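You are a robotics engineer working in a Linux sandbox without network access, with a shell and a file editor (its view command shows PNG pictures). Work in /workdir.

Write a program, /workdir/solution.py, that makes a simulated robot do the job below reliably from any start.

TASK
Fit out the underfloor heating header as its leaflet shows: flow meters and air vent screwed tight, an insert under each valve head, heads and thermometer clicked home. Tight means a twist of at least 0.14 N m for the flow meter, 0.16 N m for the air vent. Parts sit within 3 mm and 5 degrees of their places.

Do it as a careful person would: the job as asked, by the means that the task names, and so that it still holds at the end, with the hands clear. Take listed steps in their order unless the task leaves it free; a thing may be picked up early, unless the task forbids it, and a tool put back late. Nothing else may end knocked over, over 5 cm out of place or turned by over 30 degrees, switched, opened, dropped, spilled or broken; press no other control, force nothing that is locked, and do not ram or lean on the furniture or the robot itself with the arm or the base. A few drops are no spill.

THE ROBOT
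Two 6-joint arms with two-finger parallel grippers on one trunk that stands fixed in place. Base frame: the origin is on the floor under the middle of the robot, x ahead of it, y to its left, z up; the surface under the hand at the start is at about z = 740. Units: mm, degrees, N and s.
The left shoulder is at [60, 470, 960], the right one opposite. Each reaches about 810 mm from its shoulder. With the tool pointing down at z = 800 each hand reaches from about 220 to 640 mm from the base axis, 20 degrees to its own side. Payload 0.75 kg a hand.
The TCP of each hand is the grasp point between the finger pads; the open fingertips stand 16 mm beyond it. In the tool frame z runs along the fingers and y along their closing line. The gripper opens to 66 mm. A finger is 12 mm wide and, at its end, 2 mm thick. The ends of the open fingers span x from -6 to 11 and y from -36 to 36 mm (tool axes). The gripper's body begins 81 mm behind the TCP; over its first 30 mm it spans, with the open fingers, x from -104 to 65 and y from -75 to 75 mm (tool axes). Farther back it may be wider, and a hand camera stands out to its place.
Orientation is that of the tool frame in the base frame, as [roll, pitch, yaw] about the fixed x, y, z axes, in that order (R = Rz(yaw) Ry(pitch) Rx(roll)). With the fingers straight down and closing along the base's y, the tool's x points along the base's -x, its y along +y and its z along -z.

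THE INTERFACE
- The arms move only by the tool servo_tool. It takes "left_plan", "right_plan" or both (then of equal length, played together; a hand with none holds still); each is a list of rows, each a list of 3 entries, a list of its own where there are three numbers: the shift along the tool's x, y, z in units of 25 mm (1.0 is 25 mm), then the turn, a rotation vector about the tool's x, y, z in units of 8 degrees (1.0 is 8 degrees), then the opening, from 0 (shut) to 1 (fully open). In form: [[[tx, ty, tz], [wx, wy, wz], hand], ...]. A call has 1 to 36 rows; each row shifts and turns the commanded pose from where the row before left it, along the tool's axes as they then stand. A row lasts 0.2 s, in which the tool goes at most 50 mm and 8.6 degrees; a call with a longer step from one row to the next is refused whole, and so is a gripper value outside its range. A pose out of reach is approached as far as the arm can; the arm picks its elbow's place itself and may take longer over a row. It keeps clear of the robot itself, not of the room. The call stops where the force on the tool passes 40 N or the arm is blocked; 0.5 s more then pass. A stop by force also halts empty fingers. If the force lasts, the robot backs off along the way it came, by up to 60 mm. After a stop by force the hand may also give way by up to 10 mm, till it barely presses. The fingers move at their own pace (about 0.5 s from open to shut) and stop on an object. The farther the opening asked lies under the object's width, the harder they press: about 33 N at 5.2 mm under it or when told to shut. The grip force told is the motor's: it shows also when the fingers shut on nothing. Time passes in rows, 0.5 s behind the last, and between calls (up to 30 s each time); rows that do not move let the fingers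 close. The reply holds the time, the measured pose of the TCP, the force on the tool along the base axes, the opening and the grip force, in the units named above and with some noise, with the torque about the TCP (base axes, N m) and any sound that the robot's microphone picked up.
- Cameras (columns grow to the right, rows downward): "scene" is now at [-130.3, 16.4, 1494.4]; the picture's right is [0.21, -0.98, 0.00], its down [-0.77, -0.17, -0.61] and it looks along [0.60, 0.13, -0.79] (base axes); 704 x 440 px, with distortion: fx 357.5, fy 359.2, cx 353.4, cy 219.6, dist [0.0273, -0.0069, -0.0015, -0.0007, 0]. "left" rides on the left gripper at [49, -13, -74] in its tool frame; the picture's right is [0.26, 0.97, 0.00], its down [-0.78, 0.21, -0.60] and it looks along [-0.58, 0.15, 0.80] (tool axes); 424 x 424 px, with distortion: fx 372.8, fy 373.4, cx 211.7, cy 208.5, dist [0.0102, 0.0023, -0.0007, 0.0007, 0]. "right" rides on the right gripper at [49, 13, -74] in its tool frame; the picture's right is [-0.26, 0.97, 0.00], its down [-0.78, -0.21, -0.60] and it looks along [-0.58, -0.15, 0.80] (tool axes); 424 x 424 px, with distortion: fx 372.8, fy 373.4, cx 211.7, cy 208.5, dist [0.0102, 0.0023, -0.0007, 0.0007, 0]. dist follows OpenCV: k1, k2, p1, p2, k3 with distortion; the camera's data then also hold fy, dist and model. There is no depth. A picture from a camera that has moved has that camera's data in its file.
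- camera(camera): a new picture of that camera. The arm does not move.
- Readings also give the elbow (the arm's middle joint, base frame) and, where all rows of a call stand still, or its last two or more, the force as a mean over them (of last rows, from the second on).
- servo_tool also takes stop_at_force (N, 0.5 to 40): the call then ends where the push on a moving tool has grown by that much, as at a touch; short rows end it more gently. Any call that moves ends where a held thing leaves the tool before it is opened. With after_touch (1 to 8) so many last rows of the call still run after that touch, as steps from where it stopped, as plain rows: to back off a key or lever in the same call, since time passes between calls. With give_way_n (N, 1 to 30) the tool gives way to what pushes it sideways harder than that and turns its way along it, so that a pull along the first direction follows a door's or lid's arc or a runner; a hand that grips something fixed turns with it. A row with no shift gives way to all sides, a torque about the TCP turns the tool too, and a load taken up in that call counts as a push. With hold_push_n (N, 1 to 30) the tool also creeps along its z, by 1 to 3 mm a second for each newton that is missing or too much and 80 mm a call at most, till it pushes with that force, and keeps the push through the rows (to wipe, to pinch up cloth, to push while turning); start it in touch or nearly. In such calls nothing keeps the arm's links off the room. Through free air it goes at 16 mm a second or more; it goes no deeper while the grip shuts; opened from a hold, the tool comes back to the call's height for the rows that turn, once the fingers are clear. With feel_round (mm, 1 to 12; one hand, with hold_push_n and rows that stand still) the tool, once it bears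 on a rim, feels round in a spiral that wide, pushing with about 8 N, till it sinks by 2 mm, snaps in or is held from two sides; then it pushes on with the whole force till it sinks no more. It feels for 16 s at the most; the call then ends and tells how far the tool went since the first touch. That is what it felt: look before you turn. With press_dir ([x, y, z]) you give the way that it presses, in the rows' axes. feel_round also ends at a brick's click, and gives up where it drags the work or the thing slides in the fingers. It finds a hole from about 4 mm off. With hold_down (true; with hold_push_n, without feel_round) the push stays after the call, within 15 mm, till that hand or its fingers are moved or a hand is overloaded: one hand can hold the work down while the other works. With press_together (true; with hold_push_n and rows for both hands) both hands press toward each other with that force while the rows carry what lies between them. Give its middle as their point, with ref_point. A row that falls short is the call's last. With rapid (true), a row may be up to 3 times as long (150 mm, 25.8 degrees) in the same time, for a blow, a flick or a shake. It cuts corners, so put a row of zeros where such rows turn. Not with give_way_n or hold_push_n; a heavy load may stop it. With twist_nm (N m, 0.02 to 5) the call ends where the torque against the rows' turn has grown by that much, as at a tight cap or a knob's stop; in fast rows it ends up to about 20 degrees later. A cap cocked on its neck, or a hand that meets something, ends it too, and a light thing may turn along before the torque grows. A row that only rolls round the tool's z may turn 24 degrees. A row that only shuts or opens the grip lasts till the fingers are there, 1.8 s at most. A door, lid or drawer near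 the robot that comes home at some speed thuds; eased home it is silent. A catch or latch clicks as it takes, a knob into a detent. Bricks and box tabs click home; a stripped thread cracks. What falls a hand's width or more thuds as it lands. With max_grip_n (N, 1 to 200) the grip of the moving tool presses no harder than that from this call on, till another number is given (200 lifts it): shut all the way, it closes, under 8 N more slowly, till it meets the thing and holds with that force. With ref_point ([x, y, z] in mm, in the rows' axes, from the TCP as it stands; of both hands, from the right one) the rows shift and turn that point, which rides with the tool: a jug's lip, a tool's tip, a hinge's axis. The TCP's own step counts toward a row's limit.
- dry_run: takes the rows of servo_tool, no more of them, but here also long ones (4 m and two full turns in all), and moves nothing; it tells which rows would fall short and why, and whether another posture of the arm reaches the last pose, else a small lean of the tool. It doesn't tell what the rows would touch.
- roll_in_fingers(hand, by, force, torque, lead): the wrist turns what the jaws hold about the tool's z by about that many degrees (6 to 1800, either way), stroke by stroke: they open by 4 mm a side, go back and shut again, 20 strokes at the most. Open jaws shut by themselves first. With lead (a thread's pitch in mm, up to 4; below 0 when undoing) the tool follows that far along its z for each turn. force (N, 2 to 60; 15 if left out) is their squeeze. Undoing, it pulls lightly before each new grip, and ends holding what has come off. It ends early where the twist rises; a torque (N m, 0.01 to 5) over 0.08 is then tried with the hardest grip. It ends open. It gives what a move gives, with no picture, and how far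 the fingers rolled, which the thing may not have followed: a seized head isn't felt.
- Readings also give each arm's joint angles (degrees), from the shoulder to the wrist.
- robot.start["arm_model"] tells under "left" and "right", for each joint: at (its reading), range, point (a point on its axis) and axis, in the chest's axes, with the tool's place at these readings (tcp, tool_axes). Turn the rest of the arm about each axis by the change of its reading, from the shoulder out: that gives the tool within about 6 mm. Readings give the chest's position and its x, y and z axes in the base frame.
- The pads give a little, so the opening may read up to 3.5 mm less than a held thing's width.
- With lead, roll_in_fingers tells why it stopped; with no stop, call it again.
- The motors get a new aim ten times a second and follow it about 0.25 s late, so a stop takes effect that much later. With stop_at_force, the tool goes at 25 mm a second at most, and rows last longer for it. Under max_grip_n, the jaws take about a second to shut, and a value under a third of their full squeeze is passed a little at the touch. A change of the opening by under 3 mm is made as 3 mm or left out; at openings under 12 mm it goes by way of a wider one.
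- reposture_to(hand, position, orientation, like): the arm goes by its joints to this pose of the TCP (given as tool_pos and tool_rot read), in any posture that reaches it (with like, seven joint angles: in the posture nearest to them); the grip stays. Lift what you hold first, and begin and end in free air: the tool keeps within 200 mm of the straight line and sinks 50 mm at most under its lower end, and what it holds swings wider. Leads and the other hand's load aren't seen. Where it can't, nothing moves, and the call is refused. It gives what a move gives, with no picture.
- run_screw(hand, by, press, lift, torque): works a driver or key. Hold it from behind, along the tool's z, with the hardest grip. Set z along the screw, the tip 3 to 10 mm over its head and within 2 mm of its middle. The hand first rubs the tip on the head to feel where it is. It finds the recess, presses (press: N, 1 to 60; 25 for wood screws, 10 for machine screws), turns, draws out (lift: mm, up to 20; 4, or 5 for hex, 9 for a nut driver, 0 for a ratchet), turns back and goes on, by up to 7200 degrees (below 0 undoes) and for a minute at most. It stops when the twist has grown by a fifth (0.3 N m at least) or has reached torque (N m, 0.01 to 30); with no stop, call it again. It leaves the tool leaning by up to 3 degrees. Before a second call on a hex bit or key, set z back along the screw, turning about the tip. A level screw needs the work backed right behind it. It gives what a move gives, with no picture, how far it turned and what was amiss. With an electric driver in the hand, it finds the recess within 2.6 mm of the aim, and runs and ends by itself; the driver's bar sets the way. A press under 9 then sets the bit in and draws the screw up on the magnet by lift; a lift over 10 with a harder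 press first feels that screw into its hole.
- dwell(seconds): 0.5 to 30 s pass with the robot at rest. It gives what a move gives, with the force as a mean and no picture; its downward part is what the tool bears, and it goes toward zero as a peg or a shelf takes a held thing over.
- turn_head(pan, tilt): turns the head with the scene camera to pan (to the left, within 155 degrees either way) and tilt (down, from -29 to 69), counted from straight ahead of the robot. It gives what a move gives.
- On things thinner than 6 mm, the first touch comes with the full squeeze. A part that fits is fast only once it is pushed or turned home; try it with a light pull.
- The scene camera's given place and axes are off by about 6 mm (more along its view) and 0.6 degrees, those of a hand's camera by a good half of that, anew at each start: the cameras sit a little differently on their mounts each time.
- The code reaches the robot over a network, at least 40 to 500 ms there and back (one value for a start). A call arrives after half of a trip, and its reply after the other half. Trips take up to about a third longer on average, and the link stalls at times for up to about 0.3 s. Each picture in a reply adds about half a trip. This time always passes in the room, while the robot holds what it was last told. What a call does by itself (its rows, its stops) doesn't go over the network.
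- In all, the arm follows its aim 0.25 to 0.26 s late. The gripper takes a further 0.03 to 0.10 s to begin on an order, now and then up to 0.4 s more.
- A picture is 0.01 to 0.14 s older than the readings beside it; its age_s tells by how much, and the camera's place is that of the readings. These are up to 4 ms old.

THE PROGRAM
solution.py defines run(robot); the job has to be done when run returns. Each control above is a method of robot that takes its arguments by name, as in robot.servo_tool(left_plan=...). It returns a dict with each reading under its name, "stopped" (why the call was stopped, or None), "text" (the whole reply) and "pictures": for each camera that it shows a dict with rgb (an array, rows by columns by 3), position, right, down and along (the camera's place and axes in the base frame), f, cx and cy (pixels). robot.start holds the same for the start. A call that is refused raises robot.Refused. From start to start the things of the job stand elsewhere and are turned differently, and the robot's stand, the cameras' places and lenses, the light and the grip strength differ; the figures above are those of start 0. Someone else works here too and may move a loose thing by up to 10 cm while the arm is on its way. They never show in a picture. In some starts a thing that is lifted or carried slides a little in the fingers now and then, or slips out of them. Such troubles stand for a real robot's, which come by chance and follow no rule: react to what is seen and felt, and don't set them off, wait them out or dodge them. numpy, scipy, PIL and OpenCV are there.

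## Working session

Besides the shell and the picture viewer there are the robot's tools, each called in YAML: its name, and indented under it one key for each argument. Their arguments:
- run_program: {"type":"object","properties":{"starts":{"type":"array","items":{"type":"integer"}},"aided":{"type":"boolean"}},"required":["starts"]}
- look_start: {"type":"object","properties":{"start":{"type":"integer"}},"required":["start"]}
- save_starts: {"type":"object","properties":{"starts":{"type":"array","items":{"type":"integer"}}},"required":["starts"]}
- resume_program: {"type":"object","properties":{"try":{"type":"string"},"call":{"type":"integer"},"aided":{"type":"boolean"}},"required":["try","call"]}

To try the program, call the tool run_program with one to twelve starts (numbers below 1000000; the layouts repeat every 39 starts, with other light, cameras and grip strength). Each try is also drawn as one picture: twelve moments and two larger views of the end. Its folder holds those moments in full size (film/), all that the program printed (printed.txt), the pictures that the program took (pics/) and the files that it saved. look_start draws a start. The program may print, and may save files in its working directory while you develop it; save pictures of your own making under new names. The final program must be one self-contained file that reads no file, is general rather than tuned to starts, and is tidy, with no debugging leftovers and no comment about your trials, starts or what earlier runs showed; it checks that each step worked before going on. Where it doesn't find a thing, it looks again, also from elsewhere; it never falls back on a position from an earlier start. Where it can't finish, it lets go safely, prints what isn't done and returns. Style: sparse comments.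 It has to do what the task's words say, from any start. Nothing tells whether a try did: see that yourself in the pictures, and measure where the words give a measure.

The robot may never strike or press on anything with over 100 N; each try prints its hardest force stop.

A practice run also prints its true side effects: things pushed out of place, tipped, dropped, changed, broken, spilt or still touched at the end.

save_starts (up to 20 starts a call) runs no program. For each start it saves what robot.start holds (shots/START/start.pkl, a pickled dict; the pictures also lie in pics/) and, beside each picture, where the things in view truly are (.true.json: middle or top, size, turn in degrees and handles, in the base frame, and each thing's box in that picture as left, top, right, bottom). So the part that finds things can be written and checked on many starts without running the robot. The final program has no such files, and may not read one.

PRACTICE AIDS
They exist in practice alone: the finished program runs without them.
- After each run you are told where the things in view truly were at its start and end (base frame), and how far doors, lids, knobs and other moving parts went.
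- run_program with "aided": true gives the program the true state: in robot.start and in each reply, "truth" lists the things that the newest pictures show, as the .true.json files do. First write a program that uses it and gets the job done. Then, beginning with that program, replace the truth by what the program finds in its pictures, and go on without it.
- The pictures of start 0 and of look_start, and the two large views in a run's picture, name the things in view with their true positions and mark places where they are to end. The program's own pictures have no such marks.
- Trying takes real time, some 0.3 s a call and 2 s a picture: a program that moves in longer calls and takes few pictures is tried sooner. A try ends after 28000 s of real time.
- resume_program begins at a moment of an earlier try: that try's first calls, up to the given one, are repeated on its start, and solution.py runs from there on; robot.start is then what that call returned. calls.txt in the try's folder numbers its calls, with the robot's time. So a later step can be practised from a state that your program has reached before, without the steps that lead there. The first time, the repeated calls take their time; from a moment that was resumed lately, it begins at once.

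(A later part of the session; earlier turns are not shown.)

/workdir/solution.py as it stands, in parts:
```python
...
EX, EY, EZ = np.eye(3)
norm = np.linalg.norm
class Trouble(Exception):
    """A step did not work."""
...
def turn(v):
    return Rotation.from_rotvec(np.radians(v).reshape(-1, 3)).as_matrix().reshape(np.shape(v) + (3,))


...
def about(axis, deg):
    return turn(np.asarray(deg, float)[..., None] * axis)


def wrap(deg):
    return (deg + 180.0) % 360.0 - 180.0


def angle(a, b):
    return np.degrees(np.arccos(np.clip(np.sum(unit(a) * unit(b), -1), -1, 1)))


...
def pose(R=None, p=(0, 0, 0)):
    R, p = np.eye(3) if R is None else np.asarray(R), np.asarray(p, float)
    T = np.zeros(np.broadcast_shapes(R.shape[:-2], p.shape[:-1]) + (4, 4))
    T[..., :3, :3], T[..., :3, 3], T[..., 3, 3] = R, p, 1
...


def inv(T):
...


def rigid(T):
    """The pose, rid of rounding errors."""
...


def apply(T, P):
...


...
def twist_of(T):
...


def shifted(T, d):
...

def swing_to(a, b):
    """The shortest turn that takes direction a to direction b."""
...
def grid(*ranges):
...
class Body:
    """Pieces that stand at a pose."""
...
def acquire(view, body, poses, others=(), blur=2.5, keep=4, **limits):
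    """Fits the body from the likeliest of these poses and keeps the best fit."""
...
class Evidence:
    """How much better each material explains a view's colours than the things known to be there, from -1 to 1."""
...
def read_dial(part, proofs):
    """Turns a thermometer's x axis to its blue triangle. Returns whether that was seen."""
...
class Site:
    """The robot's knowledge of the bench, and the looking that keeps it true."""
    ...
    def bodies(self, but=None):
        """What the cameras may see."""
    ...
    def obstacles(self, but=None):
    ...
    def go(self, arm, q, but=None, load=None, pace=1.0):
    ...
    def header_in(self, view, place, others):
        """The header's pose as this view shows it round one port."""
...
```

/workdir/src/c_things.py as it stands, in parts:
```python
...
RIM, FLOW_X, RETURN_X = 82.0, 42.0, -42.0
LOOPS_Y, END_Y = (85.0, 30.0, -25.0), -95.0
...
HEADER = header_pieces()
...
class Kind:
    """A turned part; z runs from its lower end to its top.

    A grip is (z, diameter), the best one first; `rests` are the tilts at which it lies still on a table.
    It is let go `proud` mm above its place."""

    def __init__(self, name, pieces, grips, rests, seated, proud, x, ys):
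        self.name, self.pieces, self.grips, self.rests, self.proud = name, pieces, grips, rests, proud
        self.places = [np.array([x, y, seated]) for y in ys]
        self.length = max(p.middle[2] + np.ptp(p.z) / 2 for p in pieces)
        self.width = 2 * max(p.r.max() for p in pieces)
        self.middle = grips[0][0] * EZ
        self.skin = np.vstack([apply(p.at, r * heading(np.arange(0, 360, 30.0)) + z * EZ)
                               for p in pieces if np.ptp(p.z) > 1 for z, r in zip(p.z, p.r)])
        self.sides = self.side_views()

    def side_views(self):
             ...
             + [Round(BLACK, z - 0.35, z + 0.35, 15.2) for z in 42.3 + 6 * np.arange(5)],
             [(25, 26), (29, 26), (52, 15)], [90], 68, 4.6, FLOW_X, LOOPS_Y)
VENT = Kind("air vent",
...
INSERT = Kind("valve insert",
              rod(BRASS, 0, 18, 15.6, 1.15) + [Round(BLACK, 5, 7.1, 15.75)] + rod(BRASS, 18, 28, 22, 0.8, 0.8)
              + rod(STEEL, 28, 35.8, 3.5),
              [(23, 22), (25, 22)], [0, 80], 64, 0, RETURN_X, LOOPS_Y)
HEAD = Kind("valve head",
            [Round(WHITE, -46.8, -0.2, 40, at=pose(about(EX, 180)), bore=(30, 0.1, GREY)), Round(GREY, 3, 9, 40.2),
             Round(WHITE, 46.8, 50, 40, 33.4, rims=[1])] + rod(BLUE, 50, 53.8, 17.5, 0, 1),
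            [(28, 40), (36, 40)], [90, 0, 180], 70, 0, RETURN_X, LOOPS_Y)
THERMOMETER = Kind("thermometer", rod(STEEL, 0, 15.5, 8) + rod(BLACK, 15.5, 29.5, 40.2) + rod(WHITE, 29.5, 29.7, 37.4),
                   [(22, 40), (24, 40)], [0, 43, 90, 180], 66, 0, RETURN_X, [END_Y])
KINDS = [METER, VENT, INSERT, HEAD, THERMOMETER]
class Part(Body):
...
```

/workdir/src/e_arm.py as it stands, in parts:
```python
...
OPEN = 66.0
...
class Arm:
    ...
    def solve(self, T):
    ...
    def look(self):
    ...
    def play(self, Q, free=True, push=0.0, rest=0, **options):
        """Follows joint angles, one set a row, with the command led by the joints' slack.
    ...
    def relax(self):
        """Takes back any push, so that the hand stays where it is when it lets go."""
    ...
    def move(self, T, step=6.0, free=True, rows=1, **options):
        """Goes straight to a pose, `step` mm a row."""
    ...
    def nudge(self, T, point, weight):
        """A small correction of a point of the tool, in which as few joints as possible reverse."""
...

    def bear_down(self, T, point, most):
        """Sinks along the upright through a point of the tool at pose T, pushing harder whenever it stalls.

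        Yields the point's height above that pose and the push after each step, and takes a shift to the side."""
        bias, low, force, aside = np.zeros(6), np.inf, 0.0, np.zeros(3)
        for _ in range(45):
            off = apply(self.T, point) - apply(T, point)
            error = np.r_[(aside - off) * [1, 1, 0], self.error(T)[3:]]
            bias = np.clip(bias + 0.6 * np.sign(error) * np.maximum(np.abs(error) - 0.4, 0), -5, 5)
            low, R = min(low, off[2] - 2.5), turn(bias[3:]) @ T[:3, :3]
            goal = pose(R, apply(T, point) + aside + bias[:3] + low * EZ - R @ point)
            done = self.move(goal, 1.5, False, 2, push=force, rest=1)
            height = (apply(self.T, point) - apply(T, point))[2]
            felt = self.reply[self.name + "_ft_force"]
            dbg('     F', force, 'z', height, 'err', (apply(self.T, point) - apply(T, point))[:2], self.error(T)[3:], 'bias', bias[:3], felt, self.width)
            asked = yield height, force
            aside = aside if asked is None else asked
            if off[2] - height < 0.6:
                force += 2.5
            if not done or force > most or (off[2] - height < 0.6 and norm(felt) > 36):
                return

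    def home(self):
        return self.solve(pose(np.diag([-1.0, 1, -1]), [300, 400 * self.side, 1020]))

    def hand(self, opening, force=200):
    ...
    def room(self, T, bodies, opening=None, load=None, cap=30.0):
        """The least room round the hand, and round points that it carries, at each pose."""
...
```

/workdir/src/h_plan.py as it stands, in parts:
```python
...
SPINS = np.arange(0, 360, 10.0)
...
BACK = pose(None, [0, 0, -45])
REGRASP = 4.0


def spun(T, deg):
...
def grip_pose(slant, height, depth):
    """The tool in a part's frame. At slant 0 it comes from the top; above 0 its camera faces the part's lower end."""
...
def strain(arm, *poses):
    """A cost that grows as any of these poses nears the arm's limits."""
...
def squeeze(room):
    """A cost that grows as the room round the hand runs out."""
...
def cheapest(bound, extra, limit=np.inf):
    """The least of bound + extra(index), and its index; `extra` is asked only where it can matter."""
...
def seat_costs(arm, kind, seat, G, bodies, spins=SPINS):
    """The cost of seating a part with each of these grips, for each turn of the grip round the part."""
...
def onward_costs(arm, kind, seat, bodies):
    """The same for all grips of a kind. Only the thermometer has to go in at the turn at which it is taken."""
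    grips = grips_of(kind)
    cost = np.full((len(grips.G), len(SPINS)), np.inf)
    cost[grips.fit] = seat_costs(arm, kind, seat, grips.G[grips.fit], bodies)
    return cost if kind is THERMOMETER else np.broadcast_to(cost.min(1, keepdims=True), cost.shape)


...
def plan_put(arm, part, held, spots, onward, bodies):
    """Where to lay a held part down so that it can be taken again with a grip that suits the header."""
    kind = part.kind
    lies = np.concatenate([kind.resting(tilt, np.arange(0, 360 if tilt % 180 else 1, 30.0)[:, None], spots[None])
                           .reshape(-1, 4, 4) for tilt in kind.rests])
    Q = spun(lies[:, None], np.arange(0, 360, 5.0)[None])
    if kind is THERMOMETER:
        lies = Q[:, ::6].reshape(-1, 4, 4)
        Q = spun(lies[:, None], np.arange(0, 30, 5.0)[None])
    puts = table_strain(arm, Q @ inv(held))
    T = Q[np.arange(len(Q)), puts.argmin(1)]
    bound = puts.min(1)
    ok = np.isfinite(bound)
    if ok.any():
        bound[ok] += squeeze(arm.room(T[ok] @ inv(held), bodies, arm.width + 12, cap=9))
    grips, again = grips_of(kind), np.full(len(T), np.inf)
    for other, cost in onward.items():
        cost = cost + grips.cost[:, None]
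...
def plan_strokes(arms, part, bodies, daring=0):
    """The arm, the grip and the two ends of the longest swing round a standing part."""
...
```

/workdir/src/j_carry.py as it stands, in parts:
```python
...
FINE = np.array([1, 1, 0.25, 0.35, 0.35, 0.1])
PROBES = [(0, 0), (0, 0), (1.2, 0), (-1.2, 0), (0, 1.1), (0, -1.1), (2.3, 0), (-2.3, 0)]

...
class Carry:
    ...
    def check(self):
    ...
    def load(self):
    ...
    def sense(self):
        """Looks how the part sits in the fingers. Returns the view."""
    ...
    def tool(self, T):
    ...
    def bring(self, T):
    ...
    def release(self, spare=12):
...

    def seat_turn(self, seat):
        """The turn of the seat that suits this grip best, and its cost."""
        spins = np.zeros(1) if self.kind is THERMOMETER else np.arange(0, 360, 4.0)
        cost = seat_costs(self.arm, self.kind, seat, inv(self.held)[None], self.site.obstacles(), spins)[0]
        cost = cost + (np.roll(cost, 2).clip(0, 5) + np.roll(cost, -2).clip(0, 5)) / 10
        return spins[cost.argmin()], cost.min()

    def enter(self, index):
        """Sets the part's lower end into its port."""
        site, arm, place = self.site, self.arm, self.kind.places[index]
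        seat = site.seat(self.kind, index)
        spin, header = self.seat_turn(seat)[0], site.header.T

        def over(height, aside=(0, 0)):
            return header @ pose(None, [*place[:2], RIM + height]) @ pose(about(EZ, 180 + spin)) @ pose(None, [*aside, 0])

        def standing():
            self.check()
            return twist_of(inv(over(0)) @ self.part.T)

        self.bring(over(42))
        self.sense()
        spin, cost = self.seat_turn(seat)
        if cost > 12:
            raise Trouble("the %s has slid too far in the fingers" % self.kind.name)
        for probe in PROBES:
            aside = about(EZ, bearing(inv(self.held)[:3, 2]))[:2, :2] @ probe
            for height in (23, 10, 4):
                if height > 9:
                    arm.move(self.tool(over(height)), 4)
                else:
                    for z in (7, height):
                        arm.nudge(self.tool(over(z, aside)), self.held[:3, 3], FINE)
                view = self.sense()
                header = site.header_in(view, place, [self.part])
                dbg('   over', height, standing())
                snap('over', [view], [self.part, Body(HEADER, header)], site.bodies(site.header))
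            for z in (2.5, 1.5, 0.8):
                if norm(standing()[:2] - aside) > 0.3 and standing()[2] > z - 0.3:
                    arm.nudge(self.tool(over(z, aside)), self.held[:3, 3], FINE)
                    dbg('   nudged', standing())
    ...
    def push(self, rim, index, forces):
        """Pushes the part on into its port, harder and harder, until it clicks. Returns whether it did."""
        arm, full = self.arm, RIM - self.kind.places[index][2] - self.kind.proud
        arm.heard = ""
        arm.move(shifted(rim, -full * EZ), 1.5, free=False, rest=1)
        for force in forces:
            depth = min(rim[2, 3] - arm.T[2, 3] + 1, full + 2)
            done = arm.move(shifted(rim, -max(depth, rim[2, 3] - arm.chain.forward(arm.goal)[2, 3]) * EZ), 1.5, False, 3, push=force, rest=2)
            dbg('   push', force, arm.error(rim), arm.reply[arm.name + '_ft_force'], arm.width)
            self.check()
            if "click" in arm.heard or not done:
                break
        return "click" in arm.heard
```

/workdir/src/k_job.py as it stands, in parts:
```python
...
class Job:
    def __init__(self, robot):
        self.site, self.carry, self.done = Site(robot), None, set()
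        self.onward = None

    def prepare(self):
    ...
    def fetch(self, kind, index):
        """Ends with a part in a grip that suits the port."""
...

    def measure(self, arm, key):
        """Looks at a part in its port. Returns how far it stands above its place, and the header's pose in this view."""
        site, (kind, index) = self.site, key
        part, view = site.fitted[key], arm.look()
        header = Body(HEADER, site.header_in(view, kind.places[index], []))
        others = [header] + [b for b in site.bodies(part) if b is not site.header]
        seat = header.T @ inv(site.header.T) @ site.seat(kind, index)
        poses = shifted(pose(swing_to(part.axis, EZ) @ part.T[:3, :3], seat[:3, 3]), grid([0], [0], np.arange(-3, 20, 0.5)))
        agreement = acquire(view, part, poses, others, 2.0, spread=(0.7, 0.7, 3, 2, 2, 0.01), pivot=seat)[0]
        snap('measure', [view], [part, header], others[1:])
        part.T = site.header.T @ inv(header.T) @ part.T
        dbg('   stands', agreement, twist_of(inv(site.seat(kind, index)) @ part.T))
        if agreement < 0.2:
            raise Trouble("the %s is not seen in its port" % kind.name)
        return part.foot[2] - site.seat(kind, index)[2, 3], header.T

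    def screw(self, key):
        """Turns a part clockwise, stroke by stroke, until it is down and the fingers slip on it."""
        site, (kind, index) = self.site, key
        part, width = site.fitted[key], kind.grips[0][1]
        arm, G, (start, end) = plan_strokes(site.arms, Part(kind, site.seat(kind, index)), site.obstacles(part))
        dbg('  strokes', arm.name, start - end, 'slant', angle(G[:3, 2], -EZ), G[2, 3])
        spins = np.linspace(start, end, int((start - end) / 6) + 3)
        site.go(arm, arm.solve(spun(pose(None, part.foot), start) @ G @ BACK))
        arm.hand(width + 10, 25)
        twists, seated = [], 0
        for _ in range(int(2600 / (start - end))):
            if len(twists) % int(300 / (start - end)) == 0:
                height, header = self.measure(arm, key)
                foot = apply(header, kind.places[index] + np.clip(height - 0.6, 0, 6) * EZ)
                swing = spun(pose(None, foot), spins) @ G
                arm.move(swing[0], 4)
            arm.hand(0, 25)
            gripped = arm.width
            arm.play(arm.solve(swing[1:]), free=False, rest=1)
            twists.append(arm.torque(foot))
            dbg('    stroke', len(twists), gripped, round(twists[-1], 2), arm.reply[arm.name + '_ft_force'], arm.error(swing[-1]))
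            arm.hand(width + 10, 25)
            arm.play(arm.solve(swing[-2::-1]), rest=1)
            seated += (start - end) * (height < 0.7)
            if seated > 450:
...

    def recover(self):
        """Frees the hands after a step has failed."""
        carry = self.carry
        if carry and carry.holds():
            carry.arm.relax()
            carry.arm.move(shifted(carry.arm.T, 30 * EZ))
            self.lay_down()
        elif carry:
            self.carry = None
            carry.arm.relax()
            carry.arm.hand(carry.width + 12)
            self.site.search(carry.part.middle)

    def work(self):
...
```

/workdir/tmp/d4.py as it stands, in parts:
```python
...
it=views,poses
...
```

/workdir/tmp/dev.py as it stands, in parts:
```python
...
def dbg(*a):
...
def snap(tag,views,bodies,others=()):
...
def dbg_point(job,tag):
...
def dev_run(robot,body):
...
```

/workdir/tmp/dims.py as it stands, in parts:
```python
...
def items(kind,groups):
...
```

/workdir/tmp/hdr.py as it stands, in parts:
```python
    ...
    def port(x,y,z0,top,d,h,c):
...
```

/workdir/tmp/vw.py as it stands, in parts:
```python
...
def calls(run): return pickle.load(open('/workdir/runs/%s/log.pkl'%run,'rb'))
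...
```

```bash
cd /workdir && export OMP_NUM_THREADS=1 OPENBLAS_NUM_THREADS=1
python3 - <<'E'
s=open('src/e_arm.py').read()
a=s.index('    def bear_down'); b=s.index('    def home(self):')
s=s[:a]+s[b:]
s+='''

class Press:
    """Sinks a point of the tool along the upright through its place at pose T, and keeps it from drifting aside."""

    def __init__(self, arm, T, point):
        self.arm, self.T, self.point = arm, T, point
        self.bias, self.low, self.force = np.zeros(6), np.inf, 0.0
        arm.heard = ""

    @property
    def off(self):
        return apply(self.arm.T, self.point) - apply(self.T, self.point)

    @property
    def clicked(self):
        return "click" in self.arm.heard

    def step(self):
        error = np.r_[-self.off[:2], 0, self.arm.error(self.T)[3:]]
        self.bias = np.clip(self.bias + 0.6 * np.sign(error) * np.maximum(np.abs(error) - 0.4, 0), -5, 5)
        self.low, R = min(self.low, self.off[2] - 2.5), turn(self.bias[3:]) @ self.T[:3, :3]
        goal = pose(R, apply(self.T, self.point) + self.bias[:3] + self.low * EZ - R @ self.point)
        return self.arm.move(goal, 1.5, False, 2, push=self.force, rest=1)

    def sink(self, height, most):
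        """Pushes harder whenever it stalls, up to `most` newtons. Returns whether it clicked or got down so far."""
        for _ in range(45):
            before = self.off[2]
            if before < height or self.clicked or self.force > most or not self.step():
                break
            felt = self.arm.reply[self.arm.name + "_ft_force"]
            dbg('     F', self.force, 'off', self.off, self.arm.error(self.T)[3:], 'bias', self.bias[:3], felt, self.arm.width)
            if before - self.off[2] < 0.6:
                self.force += 2.5 if felt[2] < 35 else most
        return self.off[2] < height or self.clicked
'''
open('src/e_arm.py','w').write(s)

s=open('src/c_things.py').read()
s=s.replace('''    It is let go `proud` mm above its place."""

    def __init__(self, name, pieces, grips, rests, seated, proud, x, ys):
        self.name, self.pieces, self.grips, self.rests, self.proud = name, pieces, grips, rests, proud
''','''    A part that is pushed home has a `face`: the height of the ring to press on, and the opening that meets it."""

    def __init__(self, name, pieces, grips, rests, seated, x, ys, face=None):
        self.name, self.pieces, self.grips, self.rests, self.face = name, pieces, grips, rests, face
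        self.thread = 0.0 if face else 4.5
''')
s=s.replace("[90], 68, 4.6, FLOW_X","[90], 68, FLOW_X").replace("[0, 80], 64, 0, RETURN_X, LOOPS_Y)","[0, 80], 64, RETURN_X, LOOPS_Y, (28, 10))")
s=s.replace("70, 0, RETURN_X, LOOPS_Y)","70, RETURN_X, LOOPS_Y, (50, 24))").replace("66, 0, RETURN_X, [END_Y])","66, RETURN_X, [END_Y], (30, 20))")
open('src/c_things.py','w').write(s)

s=open('src/h_plan.py').read()
s=s.replace("kind.proud","kind.thread")
s=s.replace('''    """The same for all grips of a kind. Only the thermometer has to go in at the turn at which it is taken."""
''','''    """The same for all grips of a kind. The thermometer is best taken so that it goes in the right way round."""
''')
s=s.replace('''    return cost if kind is THERMOMETER else np.broadcast_to(cost.min(1, keepdims=True), cost.shape)
''','''    best = cost.min(1, keepdims=True)
    return np.minimum(cost, best + TWIDDLE) if kind is THERMOMETER else np.broadcast_to(best, cost.shape)
''').replace("REGRASP = 4.0\n","REGRASP, TWIDDLE = 4.0, 1.5\nFINGERTIP = np.array([7.5, 0, 16.2])\n")
s=s.replace('''    if kind is THERMOMETER:
        lies = Q[:, ::6].reshape(-1, 4, 4)
        Q = spun(lies[:, None], np.arange(0, 30, 5.0)[None])
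''','')
s+='''

def plan_press(arms, kind, seat, bodies, avoid=()):
    """The arm, its pose with the fingertips on a seated part's face, and the pose from which it sees the part."""
    slants, best = np.arange(20, 63, 6.0), (np.inf,)
    G = grip_pose(slants, kind.grips[0][0], 0 * slants + 4)
    V = spun(seat, SPINS) @ G[:, None] @ BACK
    T = spun(seat, SPINS) @ pose(G[:, :3, :3], kind.face[0] * EZ - G[:, :3, :3] @ FINGERTIP)[:, None]
    for arm in arms:
        bound = strain(arm, T, shifted(T, 25 * EZ), V) + slants[:, None] / 60
        bound += np.minimum(angle(T[..., :3, 2], arm.T[:3, 2]) / 40 + norm(V[..., :3, 3] - arm.T[:3, 3], axis=-1) / 300, 1)
        for z in avoid:
            bound += 3 * (angle(T[..., :3, 2], z) < 20)

        def extra(s, k):
            return squeeze(arm.room(T[s, k], bodies, kind.face[1], cap=9)) + squeeze(arm.room(V[s, k], bodies, OPEN, cap=9))

        cost, index = cheapest(bound, extra, best[0])
        if index:
            best = cost, arm, T[index], V[index]
    if len(best) == 1:
        raise Trouble("there is no room to press the %s" % kind.name)
    return best[1:]
'''
open('src/h_plan.py','w').write(s)

s=open('src/j_carry.py').read()
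s=s.replace("PROBES = [(0, 0), (0, 0), (1.2, 0), (-1.2, 0), (0, 1.1), (0, -1.1), (2.3, 0), (-2.3, 0)]","PROBES = [(0, 0), (0, 0), (1.5, 0), (-1.5, 0), (0, 1.5), (0, -1.5)]")
a=s.index('    def seat_turn(self, seat):')
s=s[:a]+'''    def seat_turn(self, seat):
        """The turn of the seat that suits this grip best, and its cost."""
        spins = np.arange(0, 360, 4.0)
        cost = seat_costs(self.arm, self.kind, seat, inv(self.held)[None], self.site.obstacles(), spins)[0]
        cost = cost + (np.roll(cost, 2).clip(0, 5) + np.roll(cost, -2).clip(0, 5)) / 10
        if self.kind is THERMOMETER:
            cost[1:] += TWIDDLE + np.abs(wrap(spins[1:])) / 180
        return spins[cost.argmin()], cost.min()

    def enter(self, index):
        """Sets the part's lower end into its port. Returns the press that holds it there, and the part's turn."""
        site, arm, place = self.site, self.arm, self.kind.places[index]
        seat = site.seat(self.kind, index)
        spin, header = self.seat_turn(seat)[0], site.header.T

        def over(height, aside=(0, 0)):
            return header @ pose(None, [*place[:2], RIM + height]) @ pose(about(EZ, 180 + spin)) @ pose(None, [*aside, 0])

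        def standing():
            self.check()
            return twist_of(inv(over(0)) @ self.part.T)

        self.bring(over(45))
        self.sense()
        spin, cost = self.seat_turn(seat)
        if cost > 14:
            raise Trouble("the %s has slid too far in the fingers" % self.kind.name)
        for probe in PROBES:
            for height in (26, 16 if self.kind is HEAD else 12):
                arm.move(self.tool(over(height)), 3)
                view = self.sense()
                header = site.header_in(view, place, [self.part])
                dbg('   over', height, standing())
                snap('over', [view], [self.part, Body(HEADER, header)], site.bodies(site.header))
            for height in (11, 8, 5.5, 3.5, 2):
                if standing()[2] > height + 0.5 and norm(standing()[:2] - probe) > 0.5 + height / 8 or standing()[2] > height + 4:
                    arm.nudge(self.tool(over(height, probe)), self.held[:3, 3], FINE)
                    dbg('   nudged', standing())
            foot, axis = self.held[:3, 3], self.held[:3, 2]
            press = Press(arm, self.tool(over(0, probe)), foot + axis * (axis @ ([2, 0, 8] - foot)))
            press.sink(-4, 7.5)
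            self.sense()
            dbg('   set', standing())
            if standing()[2] < -3:
                return press, wrap(spin)
            arm.relax()
            arm.move(shifted(arm.T, 22 * EZ), 3)
        raise Trouble("the %s does not go into its port" % self.kind.name)

    def fit(self, index):
        """Puts the part into its port as far as a light push takes it. Returns whether it clicked."""
        press, spin = self.enter(index)
        home = self.kind.places[index][2] + self.kind.thread - RIM
        press.sink(home - 1, 3 if self.kind is THERMOMETER and spin else 10)
        self.check()
        return press.clicked
'''
open('src/j_carry.py','w').write(s)

s=open('src/k_job.py').read()
a=s.index('    def measure(self'); b=s.index('    def recover(self')
s=s[:a]+'''    def measure(self, arm, key):
        """Looks at a part in its port. Returns how far it stands above its place, and its seat as this view shows it."""
        site, (kind, index) = self.site, key
        part, view = site.fitted[key], arm.look()
        header = Body(HEADER, site.header_in(view, kind.places[index], []))
        others = [header] + [b for b in site.bodies(part) if b is not site.header]
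        seat = header.T @ inv(site.header.T) @ site.seat(kind, index)
        poses = shifted(pose(swing_to(part.axis, EZ) @ part.T[:3, :3], seat[:3, 3]), grid([0], [0], np.arange(-3, 20, 0.5)))
        seen = Part(kind, poses[12])
        agreement = acquire(view, seen, poses, others, 2.0, spread=(0.7, 0.7, 3, 2, 2, 0.01), pivot=seat)[0]
        if kind is THERMOMETER:
            read_dial(seen, [Evidence(view, others)])
        snap('measure', [view], [seen, header], others[1:])
        dbg('   stands', agreement, twist_of(inv(seat) @ seen.T))
        if agreement < 0.25:
            raise Trouble("the %s is not seen in its port" % kind.name)
        part.T = rigid(site.header.T @ inv(header.T) @ seen.T)
        return seen.foot[2] - seat[2, 3], seat

    def stroke(self, arm, swing, force, push=0.0):
        """Grips, swings through these poses and opens again. Returns the twist that was felt at the end."""
        opening = arm.opening
        arm.hand(0, force)
        if arm.width < opening - 16:
            arm.hand(opening)
            raise Trouble("the fingers have shut on nothing")
        gripped = arm.width
        arm.play(arm.solve(swing[1:]), free=False, push=push, rest=1)
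        torque = arm.torque(swing[-1, :3, 3])
        dbg('    stroke', gripped, round(torque, 2), arm.reply[arm.name + '_ft_force'], arm.error(swing[-1]))
        if push:
            arm.relax()
        arm.hand(opening, force)
        return torque

    def screw(self, key):
        """Turns a part clockwise, stroke by stroke, until it is down and the fingers slip on it."""
        site, (kind, index) = self.site, key
        part, width = site.fitted[key], kind.grips[0][1]
        arm, G, (start, end) = plan_strokes(site.arms, Part(kind, site.seat(kind, index)), site.obstacles(part))
        dbg('  strokes', arm.name, start - end, 'slant', angle(G[:3, 2], -EZ), G[2, 3])
        spins, count = np.linspace(start, end, int((start - end) / 6) + 3), int(np.ceil(240 / (start - end)))
        site.go(arm, arm.solve(spun(pose(None, part.foot), start) @ G @ BACK))
        arm.hand(width + 10, 25)
        heights, twists = [], []
        for _ in range(14):
            height, seat = self.measure(arm, key)
            heights.append(height)
            stalled = len(heights) > 1 and heights[-2] - height < 0.25
            if stalled and height < 0.6:
                rise = twists[-1] - min(twists)
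                dbg('  rise', rise, twists)
                if rise > 0.16 or len(heights) > 2 and heights[-3] - height < 0.25:
                    arm.move(arm.T @ BACK)
                    return
            swing = spun(pose(None, seat[:3, 3] + np.clip(height - 0.6, 0, 9) * EZ), spins) @ G
            arm.move(swing[0], 4)
            felt = []
            for _ in range(count):
                felt.append(self.stroke(arm, swing, 30 if stalled else 25, 6 * (stalled and height > 1)))
                arm.play(arm.solve(swing[-2::-1]), rest=1)
            twists.append(np.mean(felt))
        arm.move(arm.T @ BACK)
        raise Trouble("the %s does not screw down" % kind.name)

    def press(self, key):
        """Presses a part home with the fingertips on its top."""
        site, (kind, index) = self.site, key
        part, tried = site.fitted[key], []
        for most in (30, 32.5, 35):
            arm, T, V = plan_press(site.arms, kind, site.seat(kind, index), site.obstacles(part), tried)
            dbg('  press', arm.name, 'slant', angle(T[:3, 2], -EZ))
            tried.append(T[:3, 2])
            arm.hand(OPEN)
            site.go(arm, arm.solve(V))
            height, seat = self.measure(arm, key)
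            T = seat @ inv(site.seat(kind, index)) @ T
            arm.move(shifted(V, (T[2, 3] - V[2, 3] + height + 30) * EZ) if T[2, 3] + height + 30 > V[2, 3] else V)
            arm.hand(kind.face[1], 20)
            arm.move(shifted(T, (height + 20) * EZ), 5)
            arm.move(shifted(T, (height + 7) * EZ), 3)
            press = Press(arm, T, FINGERTIP)
            if press.sink(1.2, most) and not press.clicked:
                press.sink(-3, min(press.force + 5, most) if kind is INSERT else most)
            if press.clicked:
                self.clicked.add(key)
            arm.relax()
            arm.move(shifted(arm.T, 18 * EZ), 3)
            arm.hand(OPEN)
            arm.move(arm.T @ pose(None, [0, 0, -15]))
            arm.move(V)
            if self.home(key, self.measure(arm, key)[0], pressed=True):
                return
        raise Trouble("the %s does not go home" % kind.name)

    def home(self, key, height, pressed=False):
        return height < 1.5 if key in self.clicked else height < 0.8 and (pressed or key[0] is INSERT)

    def fit(self, key):
        site, (kind, index) = self.site, key
        height = np.inf
        if key not in site.fitted:
            if not self.carry:
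                self.fetch(kind, index)
                dbg_point(self, 'held')
            carry = self.carry
            if carry.fit(index):
                self.clicked.add(key)
            carry.release()
            site.fitted[key], self.carry = carry.part, None
            height = self.measure(carry.arm, key)[0]
            dbg_point(self, 'placed')
        if kind.thread:
            self.screw(key)
        elif not self.home(key, height):
            self.press(key)

'''+s[b:]
s=s.replace("self.site, self.carry, self.done = Site(robot), None, set()\n        self.onward = None","self.site, self.carry, self.onward = Site(robot), None, None\n        self.done, self.clicked = set(), set()")
open('src/k_job.py','w').write(s)
E
cat > tmp/main.py <<'E'
def run(robot):
    def body(job,resumed):
        if not resumed: job.prepare()
        job.__dict__.setdefault('clicked',set())
        job.work()
        print('done',len(job.done))
    dev_run(robot,body)
E
python3 build.py tmp/dev.py tmp/main.py; python3 -c "import ast;ast.parse(open('solution.py').read())"; echo '{"try":"016_start0","call":662}' > tmp/resume.json
```

```text
(no output)
```

resume_program:
  try: "016_start0"
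  call: 662

```text
start 0: the program ran to its end; ended at 2232 s after 289 calls; force stops 1, the hardest at 40 N; side effects: none; picture: runs/021_start0/film.png
truly, at the start (base frame, mm): valve insert middle [618.0, 460.0, 758.0], turned -131.0 degrees; valve insert middle [414.0, 86.0, 758.0], turned 119.0 degrees; valve insert middle [377.0, 31.0, 758.0], turned -17.0 degrees; flow meter middle [363.0, 222.0, 753.0], turned -13.0 degrees; valve head middle [462.0, -134.0, 760.0], turned 82.0 degrees; flow meter middle [368.0, 329.0, 753.0], turned -38.0 degrees; valve head middle [329.0, 136.0, 760.0], turned -174.0 degrees; flow meter middle [364.0, 422.0, 753.0], turned -91.0 degrees; valve head middle [338.0, -113.0, 760.0], turned 18.0 degrees; air vent middle [583.0, -107.0, 756.0], turned -100.0 degrees; thermometer middle [373.0, -292.0, 755.0], turned 123.0 degrees; drilled block middle [477.0, 338.0, 750.0], turned -90.0 degrees; drilled block middle [557.0, -186.0, 751.0], turned -90.0 degrees; leaflet middle [721.0, 70.0, 873.0], turned -90.0 degrees
truly, at the end (base frame, mm): valve insert middle [465.0, 100.0, 822.0], turned -179.0 degrees; valve insert middle [465.0, 45.0, 822.0], turned -1.0 degrees; flow meter middle [549.0, 155.0, 844.0], turned 120.0 degrees; valve head middle [465.0, 155.0, 837.0], turned -132.0 degrees; flow meter middle [549.0, 100.0, 844.0], turned 103.0 degrees; valve head middle [329.0, 136.0, 760.0], turned -174.0 degrees; flow meter middle [549.0, 45.0, 844.0], turned 112.0 degrees; valve head middle [338.0, -113.0, 760.0], turned 18.0 degrees; air vent middle [549.0, -25.0, 844.0], turned -112.0 degrees; thermometer middle [373.0, -292.0, 755.0], turned 123.0 degrees; drilled block middle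 [554.0, -187.0, 751.0], turned -90.0 degrees; drilled block middle [477.0, 338.0, 750.0], turned -90.0 degrees; small flush button middle [402.0, 590.0, 752.0], turned -90.0 degrees; red tray middle [462.0, -480.0, 752.0], turned -90.0 degrees; large flush button middle [477.0, 590.0, 752.0], turned -90.0 degrees; button bezel middle [397.0, 701.0, 746.0], turned -90.0 degrees
~~~~~~~~~~^^^^^^^^^^^^^^^^^^^^^^^^^^^^^^^^^^^^^^^^^^^^^^^^^^^^^^^^^^^^^^^^^^^^^^
                                      like=self.reply[self.name + "_joint angles"]))
                                      ^^^^^^^^^^^^^^^^^^^^^^^^^^^^^^^^^^^^^^^^^^^^^
  File "solution.py", line 2024, in g
    r=f(**a); s.n+=1; s.t=r.get('t',s.t); s.truth=r.get('truth',s.truth)
           ~~~~~~~~~~~~^^
Refused: it found no way there; nothing moved
```

```bash
cd /workdir && grep -v "header\|in hand\|follow\|nudged\| F " runs/021_start0/log.txt | cut -c1-170 | head -150
```

```text
662 == valve insert 2
662 @ begin t 0 cpu 2.78
662  pick left [379.1 30.6 762.6] slant 50 cost 2.71 1.67 open 14.00 True False
667   new valve insert 0.80 [418.8 85.6 762.2] [-0.0 -0.0 1.0]
667  pick left [381.2 29.8 762.3] slant 50 cost 2.12 1.67 open 14.00 True True
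671   close 0.72 [-0.4 0.1 0.1] 0.44
673   at grip [0.4 0.4 0.5 0.1 0.1 0.0]
675   shut 20.20 31.00
677   seat cost 3.61 0.52
677 @ held t 1729.70 cpu 7.29
681    over 26 [-1.4 1.6 22.9 0.3 0.4 -0.2]
683    over 12 [-0.2 -1.2 12.4 -0.4 -0.2 -0.4]
693    set [0.2 0.4 -4.8 0.1 0.2 -0.0]
703    stands 0.56 [0.3 -0.3 10.0 -1.3 0.7 -164.4]
703 @ placed t 1769.40 cpu 8.18
703   press left slant 50.00
706    stands 0.54 [0.2 -0.4 10.1 -1.6 0.5 -164.6]
731    stands 0.56 [0.1 -0.1 -0.1 -0.2 0.2 -164.8]
731 == valve insert 1
731 @ begin t 1818.80 cpu 9.10
731  pick left [620.1 460.0 763.2] slant 50 cost 2.77 1.67 open 14.00 True False
734  pick left [620.3 460.2 762.5] slant 50 cost 2.15 1.67 open 14.00 True True
738   close 0.81 [-0.1 -0.3 0.2] 0.48
740   at grip [0.0 -0.5 -0.1 -0.0 -0.1 0.0]
742   shut 20.30 32.20
744   seat cost 2.00 0.51
744 @ held t 1845.90 cpu 13.09
748    over 26 [1.6 1.4 27.2 -0.1 -0.3 -0.5]
750    over 12 [-1.2 0.8 8.2 0.1 0.4 -0.1]
758    set [0.9 0.5 -4.5 0.4 -0.2 -0.1]
768    stands 0.52 [0.2 -0.2 10.3 0.4 1.7 132.1]
768 @ placed t 1885.50 cpu 14.05
768   press left slant 50.00
771    stands 0.57 [0.3 -0.2 10.5 0.5 1.6 132.0]
798    stands 0.53 [0.0 0.0 -0.1 0.2 0.2 131.8]
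798 == valve insert 0
798 @ begin t 1937.80 cpu 15.01
798  pick left [418.8 85.6 762.2] slant 38 cost 3.76 0.93 open 14.00 True False
801  pick left [417.6 85.7 761.4] slant 38 cost 3.16 0.93 open 14.00 True True
805   close 0.77 [0.1 -0.0 0.3] 0.39
807   at grip [-0.1 -0.2 -0.1 0.2 -0.1 0.1]
809   shut 20.50 31.60
811   seat cost 3.60 0.51
811 @ held t 1961.90 cpu 18.84
816    over 26 [-1.5 -0.9 23.4 -0.6 0.3 -0.2]
818    over 12 [-0.6 0.3 11.6 -0.0 0.1 0.3]
826    set [-0.5 0.1 -4.8 -0.1 0.5 -0.1]
835    stands 0.44 [0.1 -0.3 11.3 0.9 -0.7 88.0]
835 @ placed t 2006.90 cpu 21.46
835   press left slant 38.00
838    stands 0.48 [0.2 0.3 10.6 -0.2 0.1 87.9]
868    stands 0.44 [0.3 -0.0 0.1 0.5 0.3 87.8]
868 == valve head 0
868 @ begin t 2060.80 cpu 22.62
868  pick right [462.6 -135.7 760.9] slant 53 cost 2.35 1.22 open 14.00 True False
873  pick right [463.0 -135.2 760.7] slant 53 cost 1.75 1.22 open 14.00 True True
877   close 0.95 [0.3 0.1 -0.1] 0.09
879   at grip [-0.3 -0.7 -0.6 -0.0 0.1 -0.1]
881   shut 38.70 32.00
883   seat cost 1.66 0.00
883 @ held t 2097.60 cpu 29.48
888    over 26 [-1.5 -0.2 23.3 0.2 0.5 -0.4]
890    over 16 [-0.3 -0.6 12.4 0.1 0.5 0.0]
897    set [0.4 -0.2 -4.3 0.4 -0.3 -0.7]
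908    stands 0.68 [0.3 -0.1 4.7 1.0 0.1 -128.9]
908 @ placed t 2139.50 cpu 30.46
908   press left slant 20.00
912    stands 0.63 [0.1 -0.1 4.9 1.3 0.3 -128.9]
928 !! heard: snap
934 !! stops so far: 1, the hardest at 40 N | stopped in row 3 (left hand): the force on the tool passed its limit at 40 N (the readings are from after the stop); the com
935 !! stops so far: 1, the hardest at 40 N
936 !! stops so far: 1, the hardest at 40 N
937 !! stops so far: 1, the hardest at 40 N
938 !! stops so far: 1, the hardest at 40 N
939 !! stops so far: 1, the hardest at 40 N
940    stands 0.67 [0.1 -0.1 0.5 -0.1 0.4 -128.9]
940 == valve head 1
940 @ begin t 2200.80 cpu 31.63
940  pick right [337.7 -112.6 760.3] slant 44 cost 1.08 0.15 open 14.00 True False
941 !! stops so far: 1, the hardest at 40 N
942 !! stops so far: 1, the hardest at 40 N
943 !! stops so far: 1, the hardest at 40 N
944 !! stops so far: 1, the hardest at 40 N
945 !! stops so far: 1, the hardest at 40 N
946  pick right [338.4 -112.7 760.5] slant 44 cost 1.09 0.15 open 14.00 True False
947 !! stops so far: 1, the hardest at 40 N
948 !! stops so far: 1, the hardest at 40 N
949 !! stops so far: 1, the hardest at 40 N
950  pick right [338.0 -112.8 760.2] slant 44 cost 1.08 0.15 open 14.00 True False
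950 Traceback (most recent call last):
  File "solution.py", line 2067, in dev_run
    body(undump(open('/workdir/runs/%s/state/%d.pkl'%(cfg['try'],cfg['call']),'rb'),robot) if resumed else Job(robot),resumed)
    ~~~~^^^^^^^^^^^^^^^^^^^^^^^^^^^^^^^^^^^^^^^^^^^^^^^^^^^^^^^^^^^^^^^^^^^^^^^^^^^^^^^^^^^^^^^^^^^^^^^^^^^^^^^^^^^^^^^^^^^^^^
  File "solution.py", line 2078, in body
    job.work()
    ~~~~~~~~^^
  File "solution.py", line 2007, in work
    self.fit(key)
    ~~~~~~~~^^^^^
  File "solution.py", line 1971, in fit
    self.fetch(kind, index)
    ~~~~~~~~~~^^^^^^^^^^^^^
  File "solution.py", line 1847, in fetch
    pick = self.choose(kind)
  File "solution.py", line 1831, in choose
    site.go(arm, arm.solve(pick.T @ BACK))
    ~~~~~~~^^^^^^^^^^^^^^^^^^^^^^^^^^^^^^^
  File "solution.py", line 1490, in go
    arm.travel(q, self.obstacles(but), load, pace)
    ~~~~~~~~~~^^^^^^^^^^^^^^^^^^^^^^^^^^^^^^^^^^^^
  File "solution.py", line 895, in travel
    self.sync()
    ~~~~~~~~~^^
  File "solution.py", line 805, in sync
    self.take(self.robot.reposture_to(hand=self.name, position=T[:3, 3].tolist(), orientation=rot.tolist(),
              ~~~~~~~~~~~~~~~~~~~~~~~^^^^^^^^^^^^^^^^^^^^^^^^^^^^^^^^^^^^^^^^^^^^^^^^^^^^^^^^^^^^^^^^^^^^^^
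                                      like=self.reply[self.name + "_joint angles"]))
                                      ^^^^^^^^^^^^^^^^^^^^^^^^^^^^^^^^^^^^^^^^^^^^^
  File "solution.py", line 2024, in g
    r=f(**a); s.n+=1; s.t=r.get('t',s.t); s.truth=r.get('truth',s.truth)
           ~~~~~~~~~~~~^^
Refused: it found no way there; nothing moved

950 END t 2229.10 cpu 40.52
```

```bash
cd /workdir && export OMP_NUM_THREADS=1 OPENBLAS_NUM_THREADS=1 && awk '$1>=890 && $1<=935' runs/021_start0/log.txt | grep " F \|heard" | cut -c1-130; cat > tmp/cl.py <<'E'
exec(open('/workdir/tmp/vw.py').read())
run,a0,a1=sys.argv[1],int(sys.argv[2]),int(sys.argv[3])
for n,k,a,r in calls(run):
    if a0<=n<=a1 and k!='camera':
        h=a.get('hand') or ('left' if 'left_plan' in a else 'right')
        print(n,k[:5],h[0],len(a.get(h+'_plan',[])),r['t'],r[h+'_tool_pos'],r[h+'_tool_rot'],r[h+'_joint angles'],r[h+'_ft_force'],r[h+'_grip_width'],r['stopped'] or '')
E
python3 tmp/cl.py 021_start0 908 911;python3 tmp/cl.py 021_start0 939 950; python3 -c "
import pickle
for n,k,a,r in pickle.load(open('runs/021_start0/log.pkl','rb')):
    if n==928: print({x:y for x,y in r.items() if not x.startswith(('left','right','chest','text'))})
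print(pickle.load(open('shots/0/start.pkl','rb'))['arm_model']['right']['range'])"
```

```text
893      F 0.00 off [-0.3 -0.2 0.4] [-0.2 -0.6 0.4] bias [0.0 0.0 0.0] [3.0 3.5 3.2] 38.70
894      F 0.00 off [0.4 -0.1 -2.2] [-0.3 -0.4 0.4] bias [0.0 0.0 0.0] [0.3 -0.2 4.3] 38.70
895      F 0.00 off [0.2 -0.1 -2.8] [-0.5 -0.3 0.5] bias [-0.0 0.0 0.0] [2.8 4.1 5.7] 38.70
896      F 2.50 off [0.2 -0.1 -4.3] [-0.5 -0.2 0.6] bias [-0.0 0.0 0.0] [3.2 6.1 7.7] 38.70
898      F 2.50 off [0.3 -0.0 -4.8] [-0.6 -0.2 0.4] bias [-0.1 0.0 0.0] [2.1 7.3 6.7] 38.70
899      F 5.00 off [0.6 0.0 -5.6] [-0.2 -0.5 0.4] bias [-0.1 0.0 0.0] [-11.1 -19.8 9.7] 38.70
900      F 5.00 off [0.7 -0.0 -6.6] [-0.4 -0.4 0.3] bias [-0.2 0.0 0.0] [4.3 10.5 11.0] 38.70
901      F 5.00 off [0.4 0.2 -7.5] [-0.5 -0.2 0.3] bias [-0.4 0.0 0.0] [6.5 15.5 10.5] 38.70
902      F 5.00 off [0.6 0.4 -7.6] [-0.2 -0.3 0.4] bias [-0.4 0.0 0.0] [-4.3 -4.7 9.6] 38.70
903      F 7.50 off [0.5 0.4 -7.6] [-0.3 -0.3 0.4] bias [-0.5 0.0 0.0] [-0.6 2.5 12.0] 38.70
904      F 10.00 off [0.7 0.4 -7.6] [-0.3 -0.2 0.6] bias [-0.6 0.0 0.0] [-6.9 -12.6 16.5] 38.70
917      F 0.00 off [0.2 1.2 8.9] [0.2 -0.1 0.1] bias [0.0 0.6 0.0] [-0.3 -0.8 5.0] 24.60
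918      F 0.00 off [0.4 1.3 6.2] [0.2 -0.1 -0.1] bias [0.0 0.1 0.0] [2.0 0.3 5.5] 24.60
919      F 0.00 off [0.3 0.2 4.4] [0.2 0.1 -0.1] bias [0.0 -0.4 0.0] [3.9 -0.5 10.4] 25.00
920      F 0.00 off [0.6 -0.1 4.5] [0.3 0.2 -0.2] bias [0.0 -0.4 0.0] [1.7 0.6 9.2] 25.00
921      F 2.50 off [0.6 -1.0 4.1] [0.5 0.2 -0.4] bias [-0.1 -0.4 0.0] [-6.0 2.9 9.0] 24.60
922      F 5.00 off [0.5 -1.0 4.0] [0.5 0.2 -0.4] bias [-0.3 -0.0 0.0] [-1.6 1.4 10.6] 24.60
923      F 7.50 off [0.0 -0.9 3.8] [0.4 0.1 -0.3] bias [-0.3 0.4 0.0] [-5.2 2.7 12.7] 24.60
924      F 10.00 off [0.1 -1.0 3.6] [0.5 0.3 -0.3] bias [-0.3 0.7 0.0] [1.5 -1.0 18.3] 24.60
925      F 12.50 off [-0.1 -0.7 3.5] [0.5 0.3 -0.2] bias [-0.3 1.1 0.0] [5.5 -4.2 21.8] 24.60
926      F 15.00 off [-0.9 1.4 1.9] [0.1 0.2 0.0] bias [-0.3 1.3 0.0] [3.6 -1.5 20.6] 24.60
927      F 15.00 off [-0.9 1.4 1.9] [0.1 0.2 0.0] bias [-0.0 0.7 0.0] [2.9 -0.7 23.1] 24.60
928 !! heard: snap
928      F 17.50 off [-0.3 -0.3 -0.1] [-0.1 -0.0 0.2] bias [0.2 0.1 0.0] [-2.1 2.3 20.5] 24.60
929      F 17.50 off [-0.2 -0.3 -0.5] [-0.1 -0.0 0.2] bias [0.2 0.1 0.0] [9.5 -5.9 28.3] 24.60
930      F 20.00 off [-0.1 -0.3 -0.5] [0.1 0.2 0.1] bias [0.2 0.1 0.0] [9.8 -3.8 31.0] 24.60
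931      F 22.50 off [-0.1 -0.3 -0.5] [0.1 0.2 0.1] bias [0.2 0.1 0.0] [12.2 -6.8 33.1] 24.60
932      F 25.00 off [-0.1 -0.2 -0.5] [0.1 0.2 0.1] bias [0.2 0.1 0.0] [6.9 -3.3 34.0] 24.60
933      F 27.50 off [-0.1 -0.2 -0.5] [0.1 0.2 0.1] bias [0.2 0.1 0.0] [1.8 -2.5 33.8] 24.60
909 servo l 1 2141.5 [298.7, 403.1, 1021.7] [178.2, -0.7, 177.8] [16.9, -19.8, 0.0, 117.7, -1.5, 83.2, 14.8] [9.8, -4.2, 1.8] 65.8 
910 servo r 31 2148.6 [308.5, -410.1, 1019.3] [-174.8, 2.1, -176.2] [17.8, -19.6, 0.0, 118.1, -5.6, 80.8, 15.0] [12.3, 4.9, 3.0] 51.8 
911 servo l 20 2153.5 [461.2, 168.7, 881.8] [179.3, 18.5, 107.0] [32.4, 25.4, 0.0, 91.2, 15.0, 49.8, -48.9] [-11.6, 6.6, 2.7] 65.8 
939 servo l 8 2200.8 [459.2, 169.1, 882.3] [179.2, 18.8, 106.7] [32.4, 24.9, 0.0, 91.9, 15.3, 49.3, -49.4] [1.2, -1.5, 5.4] 65.9 
941 repos l 0 2207.7 [459.1, 169.0, 881.5] [179.3, 18.7, 106.8] [32.4, 25.0, 0.0, 91.9, 15.3, 49.3, -49.3] [-5.0, 2.3, -2.1] 65.9 
942 servo l 20 2212.6 [298.5, 403.8, 1021.6] [178.3, -0.8, 178.0] [16.7, -19.7, 0.0, 117.7, -1.5, 83.3, 14.8] [10.0, -4.3, 2.2] 65.9 
943 servo r 36 2220.7 [342.9, -142.2, 832.2] [-168.0, -48.3, -5.2] [65.9, 22.1, 0.0, 125.7, -91.8, 38.7, -34.1] [1.4, 1.5, 5.7] 51.8 
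944 servo r 5 2221.9 [342.4, -142.5, 830.7] [-168.8, -48.3, -4.4] [66.0, 22.3, 0.0, 125.7, -91.7, 38.7, -34.6] [1.4, -0.4, 4.5] 51.8 
945 servo r 1 2223.1 [342.1, -142.4, 830.4] [-168.8, -48.2, -4.3] [66.0, 22.3, 0.0, 125.7, -91.7, 38.6, -34.6] [1.9, 2.8, 4.6] 65.8 
947 repos r 0 2226.7 [342.0, -142.4, 830.3] [-169.0, -48.3, -4.0] [66.0, 22.3, 0.0, 125.7, -91.7, 38.6, -34.8] [-2.0, -0.4, -1.8] 65.8 
948 servo r 8 2228.0 [339.1, -139.1, 830.9] [-169.7, -48.6, -2.2] [66.6, 22.3, 0.0, 125.7, -92.1, 38.6, -35.3] [3.6, 7.0, -9.6] 65.8 
949 servo r 1 2229.1 [339.0, -139.0, 830.9] [-169.7, -48.6, -2.2] [66.6, 22.3, 0.0, 125.7, -92.1, 38.6, -35.3] [4.1, 6.4, -9.1] 65.8 
{'stopped': None, 't': 2182.2, 'head pan, tilt': [12.1, 52.3], 'heard': 'snap'}
[[-175.0, 175.0], [-104.0, 70.0], [0.0, 0.0], [2.0, 178.0], [-175.0, 175.0], [-105.0, 126.0], [-175.0, 175.0]]
```

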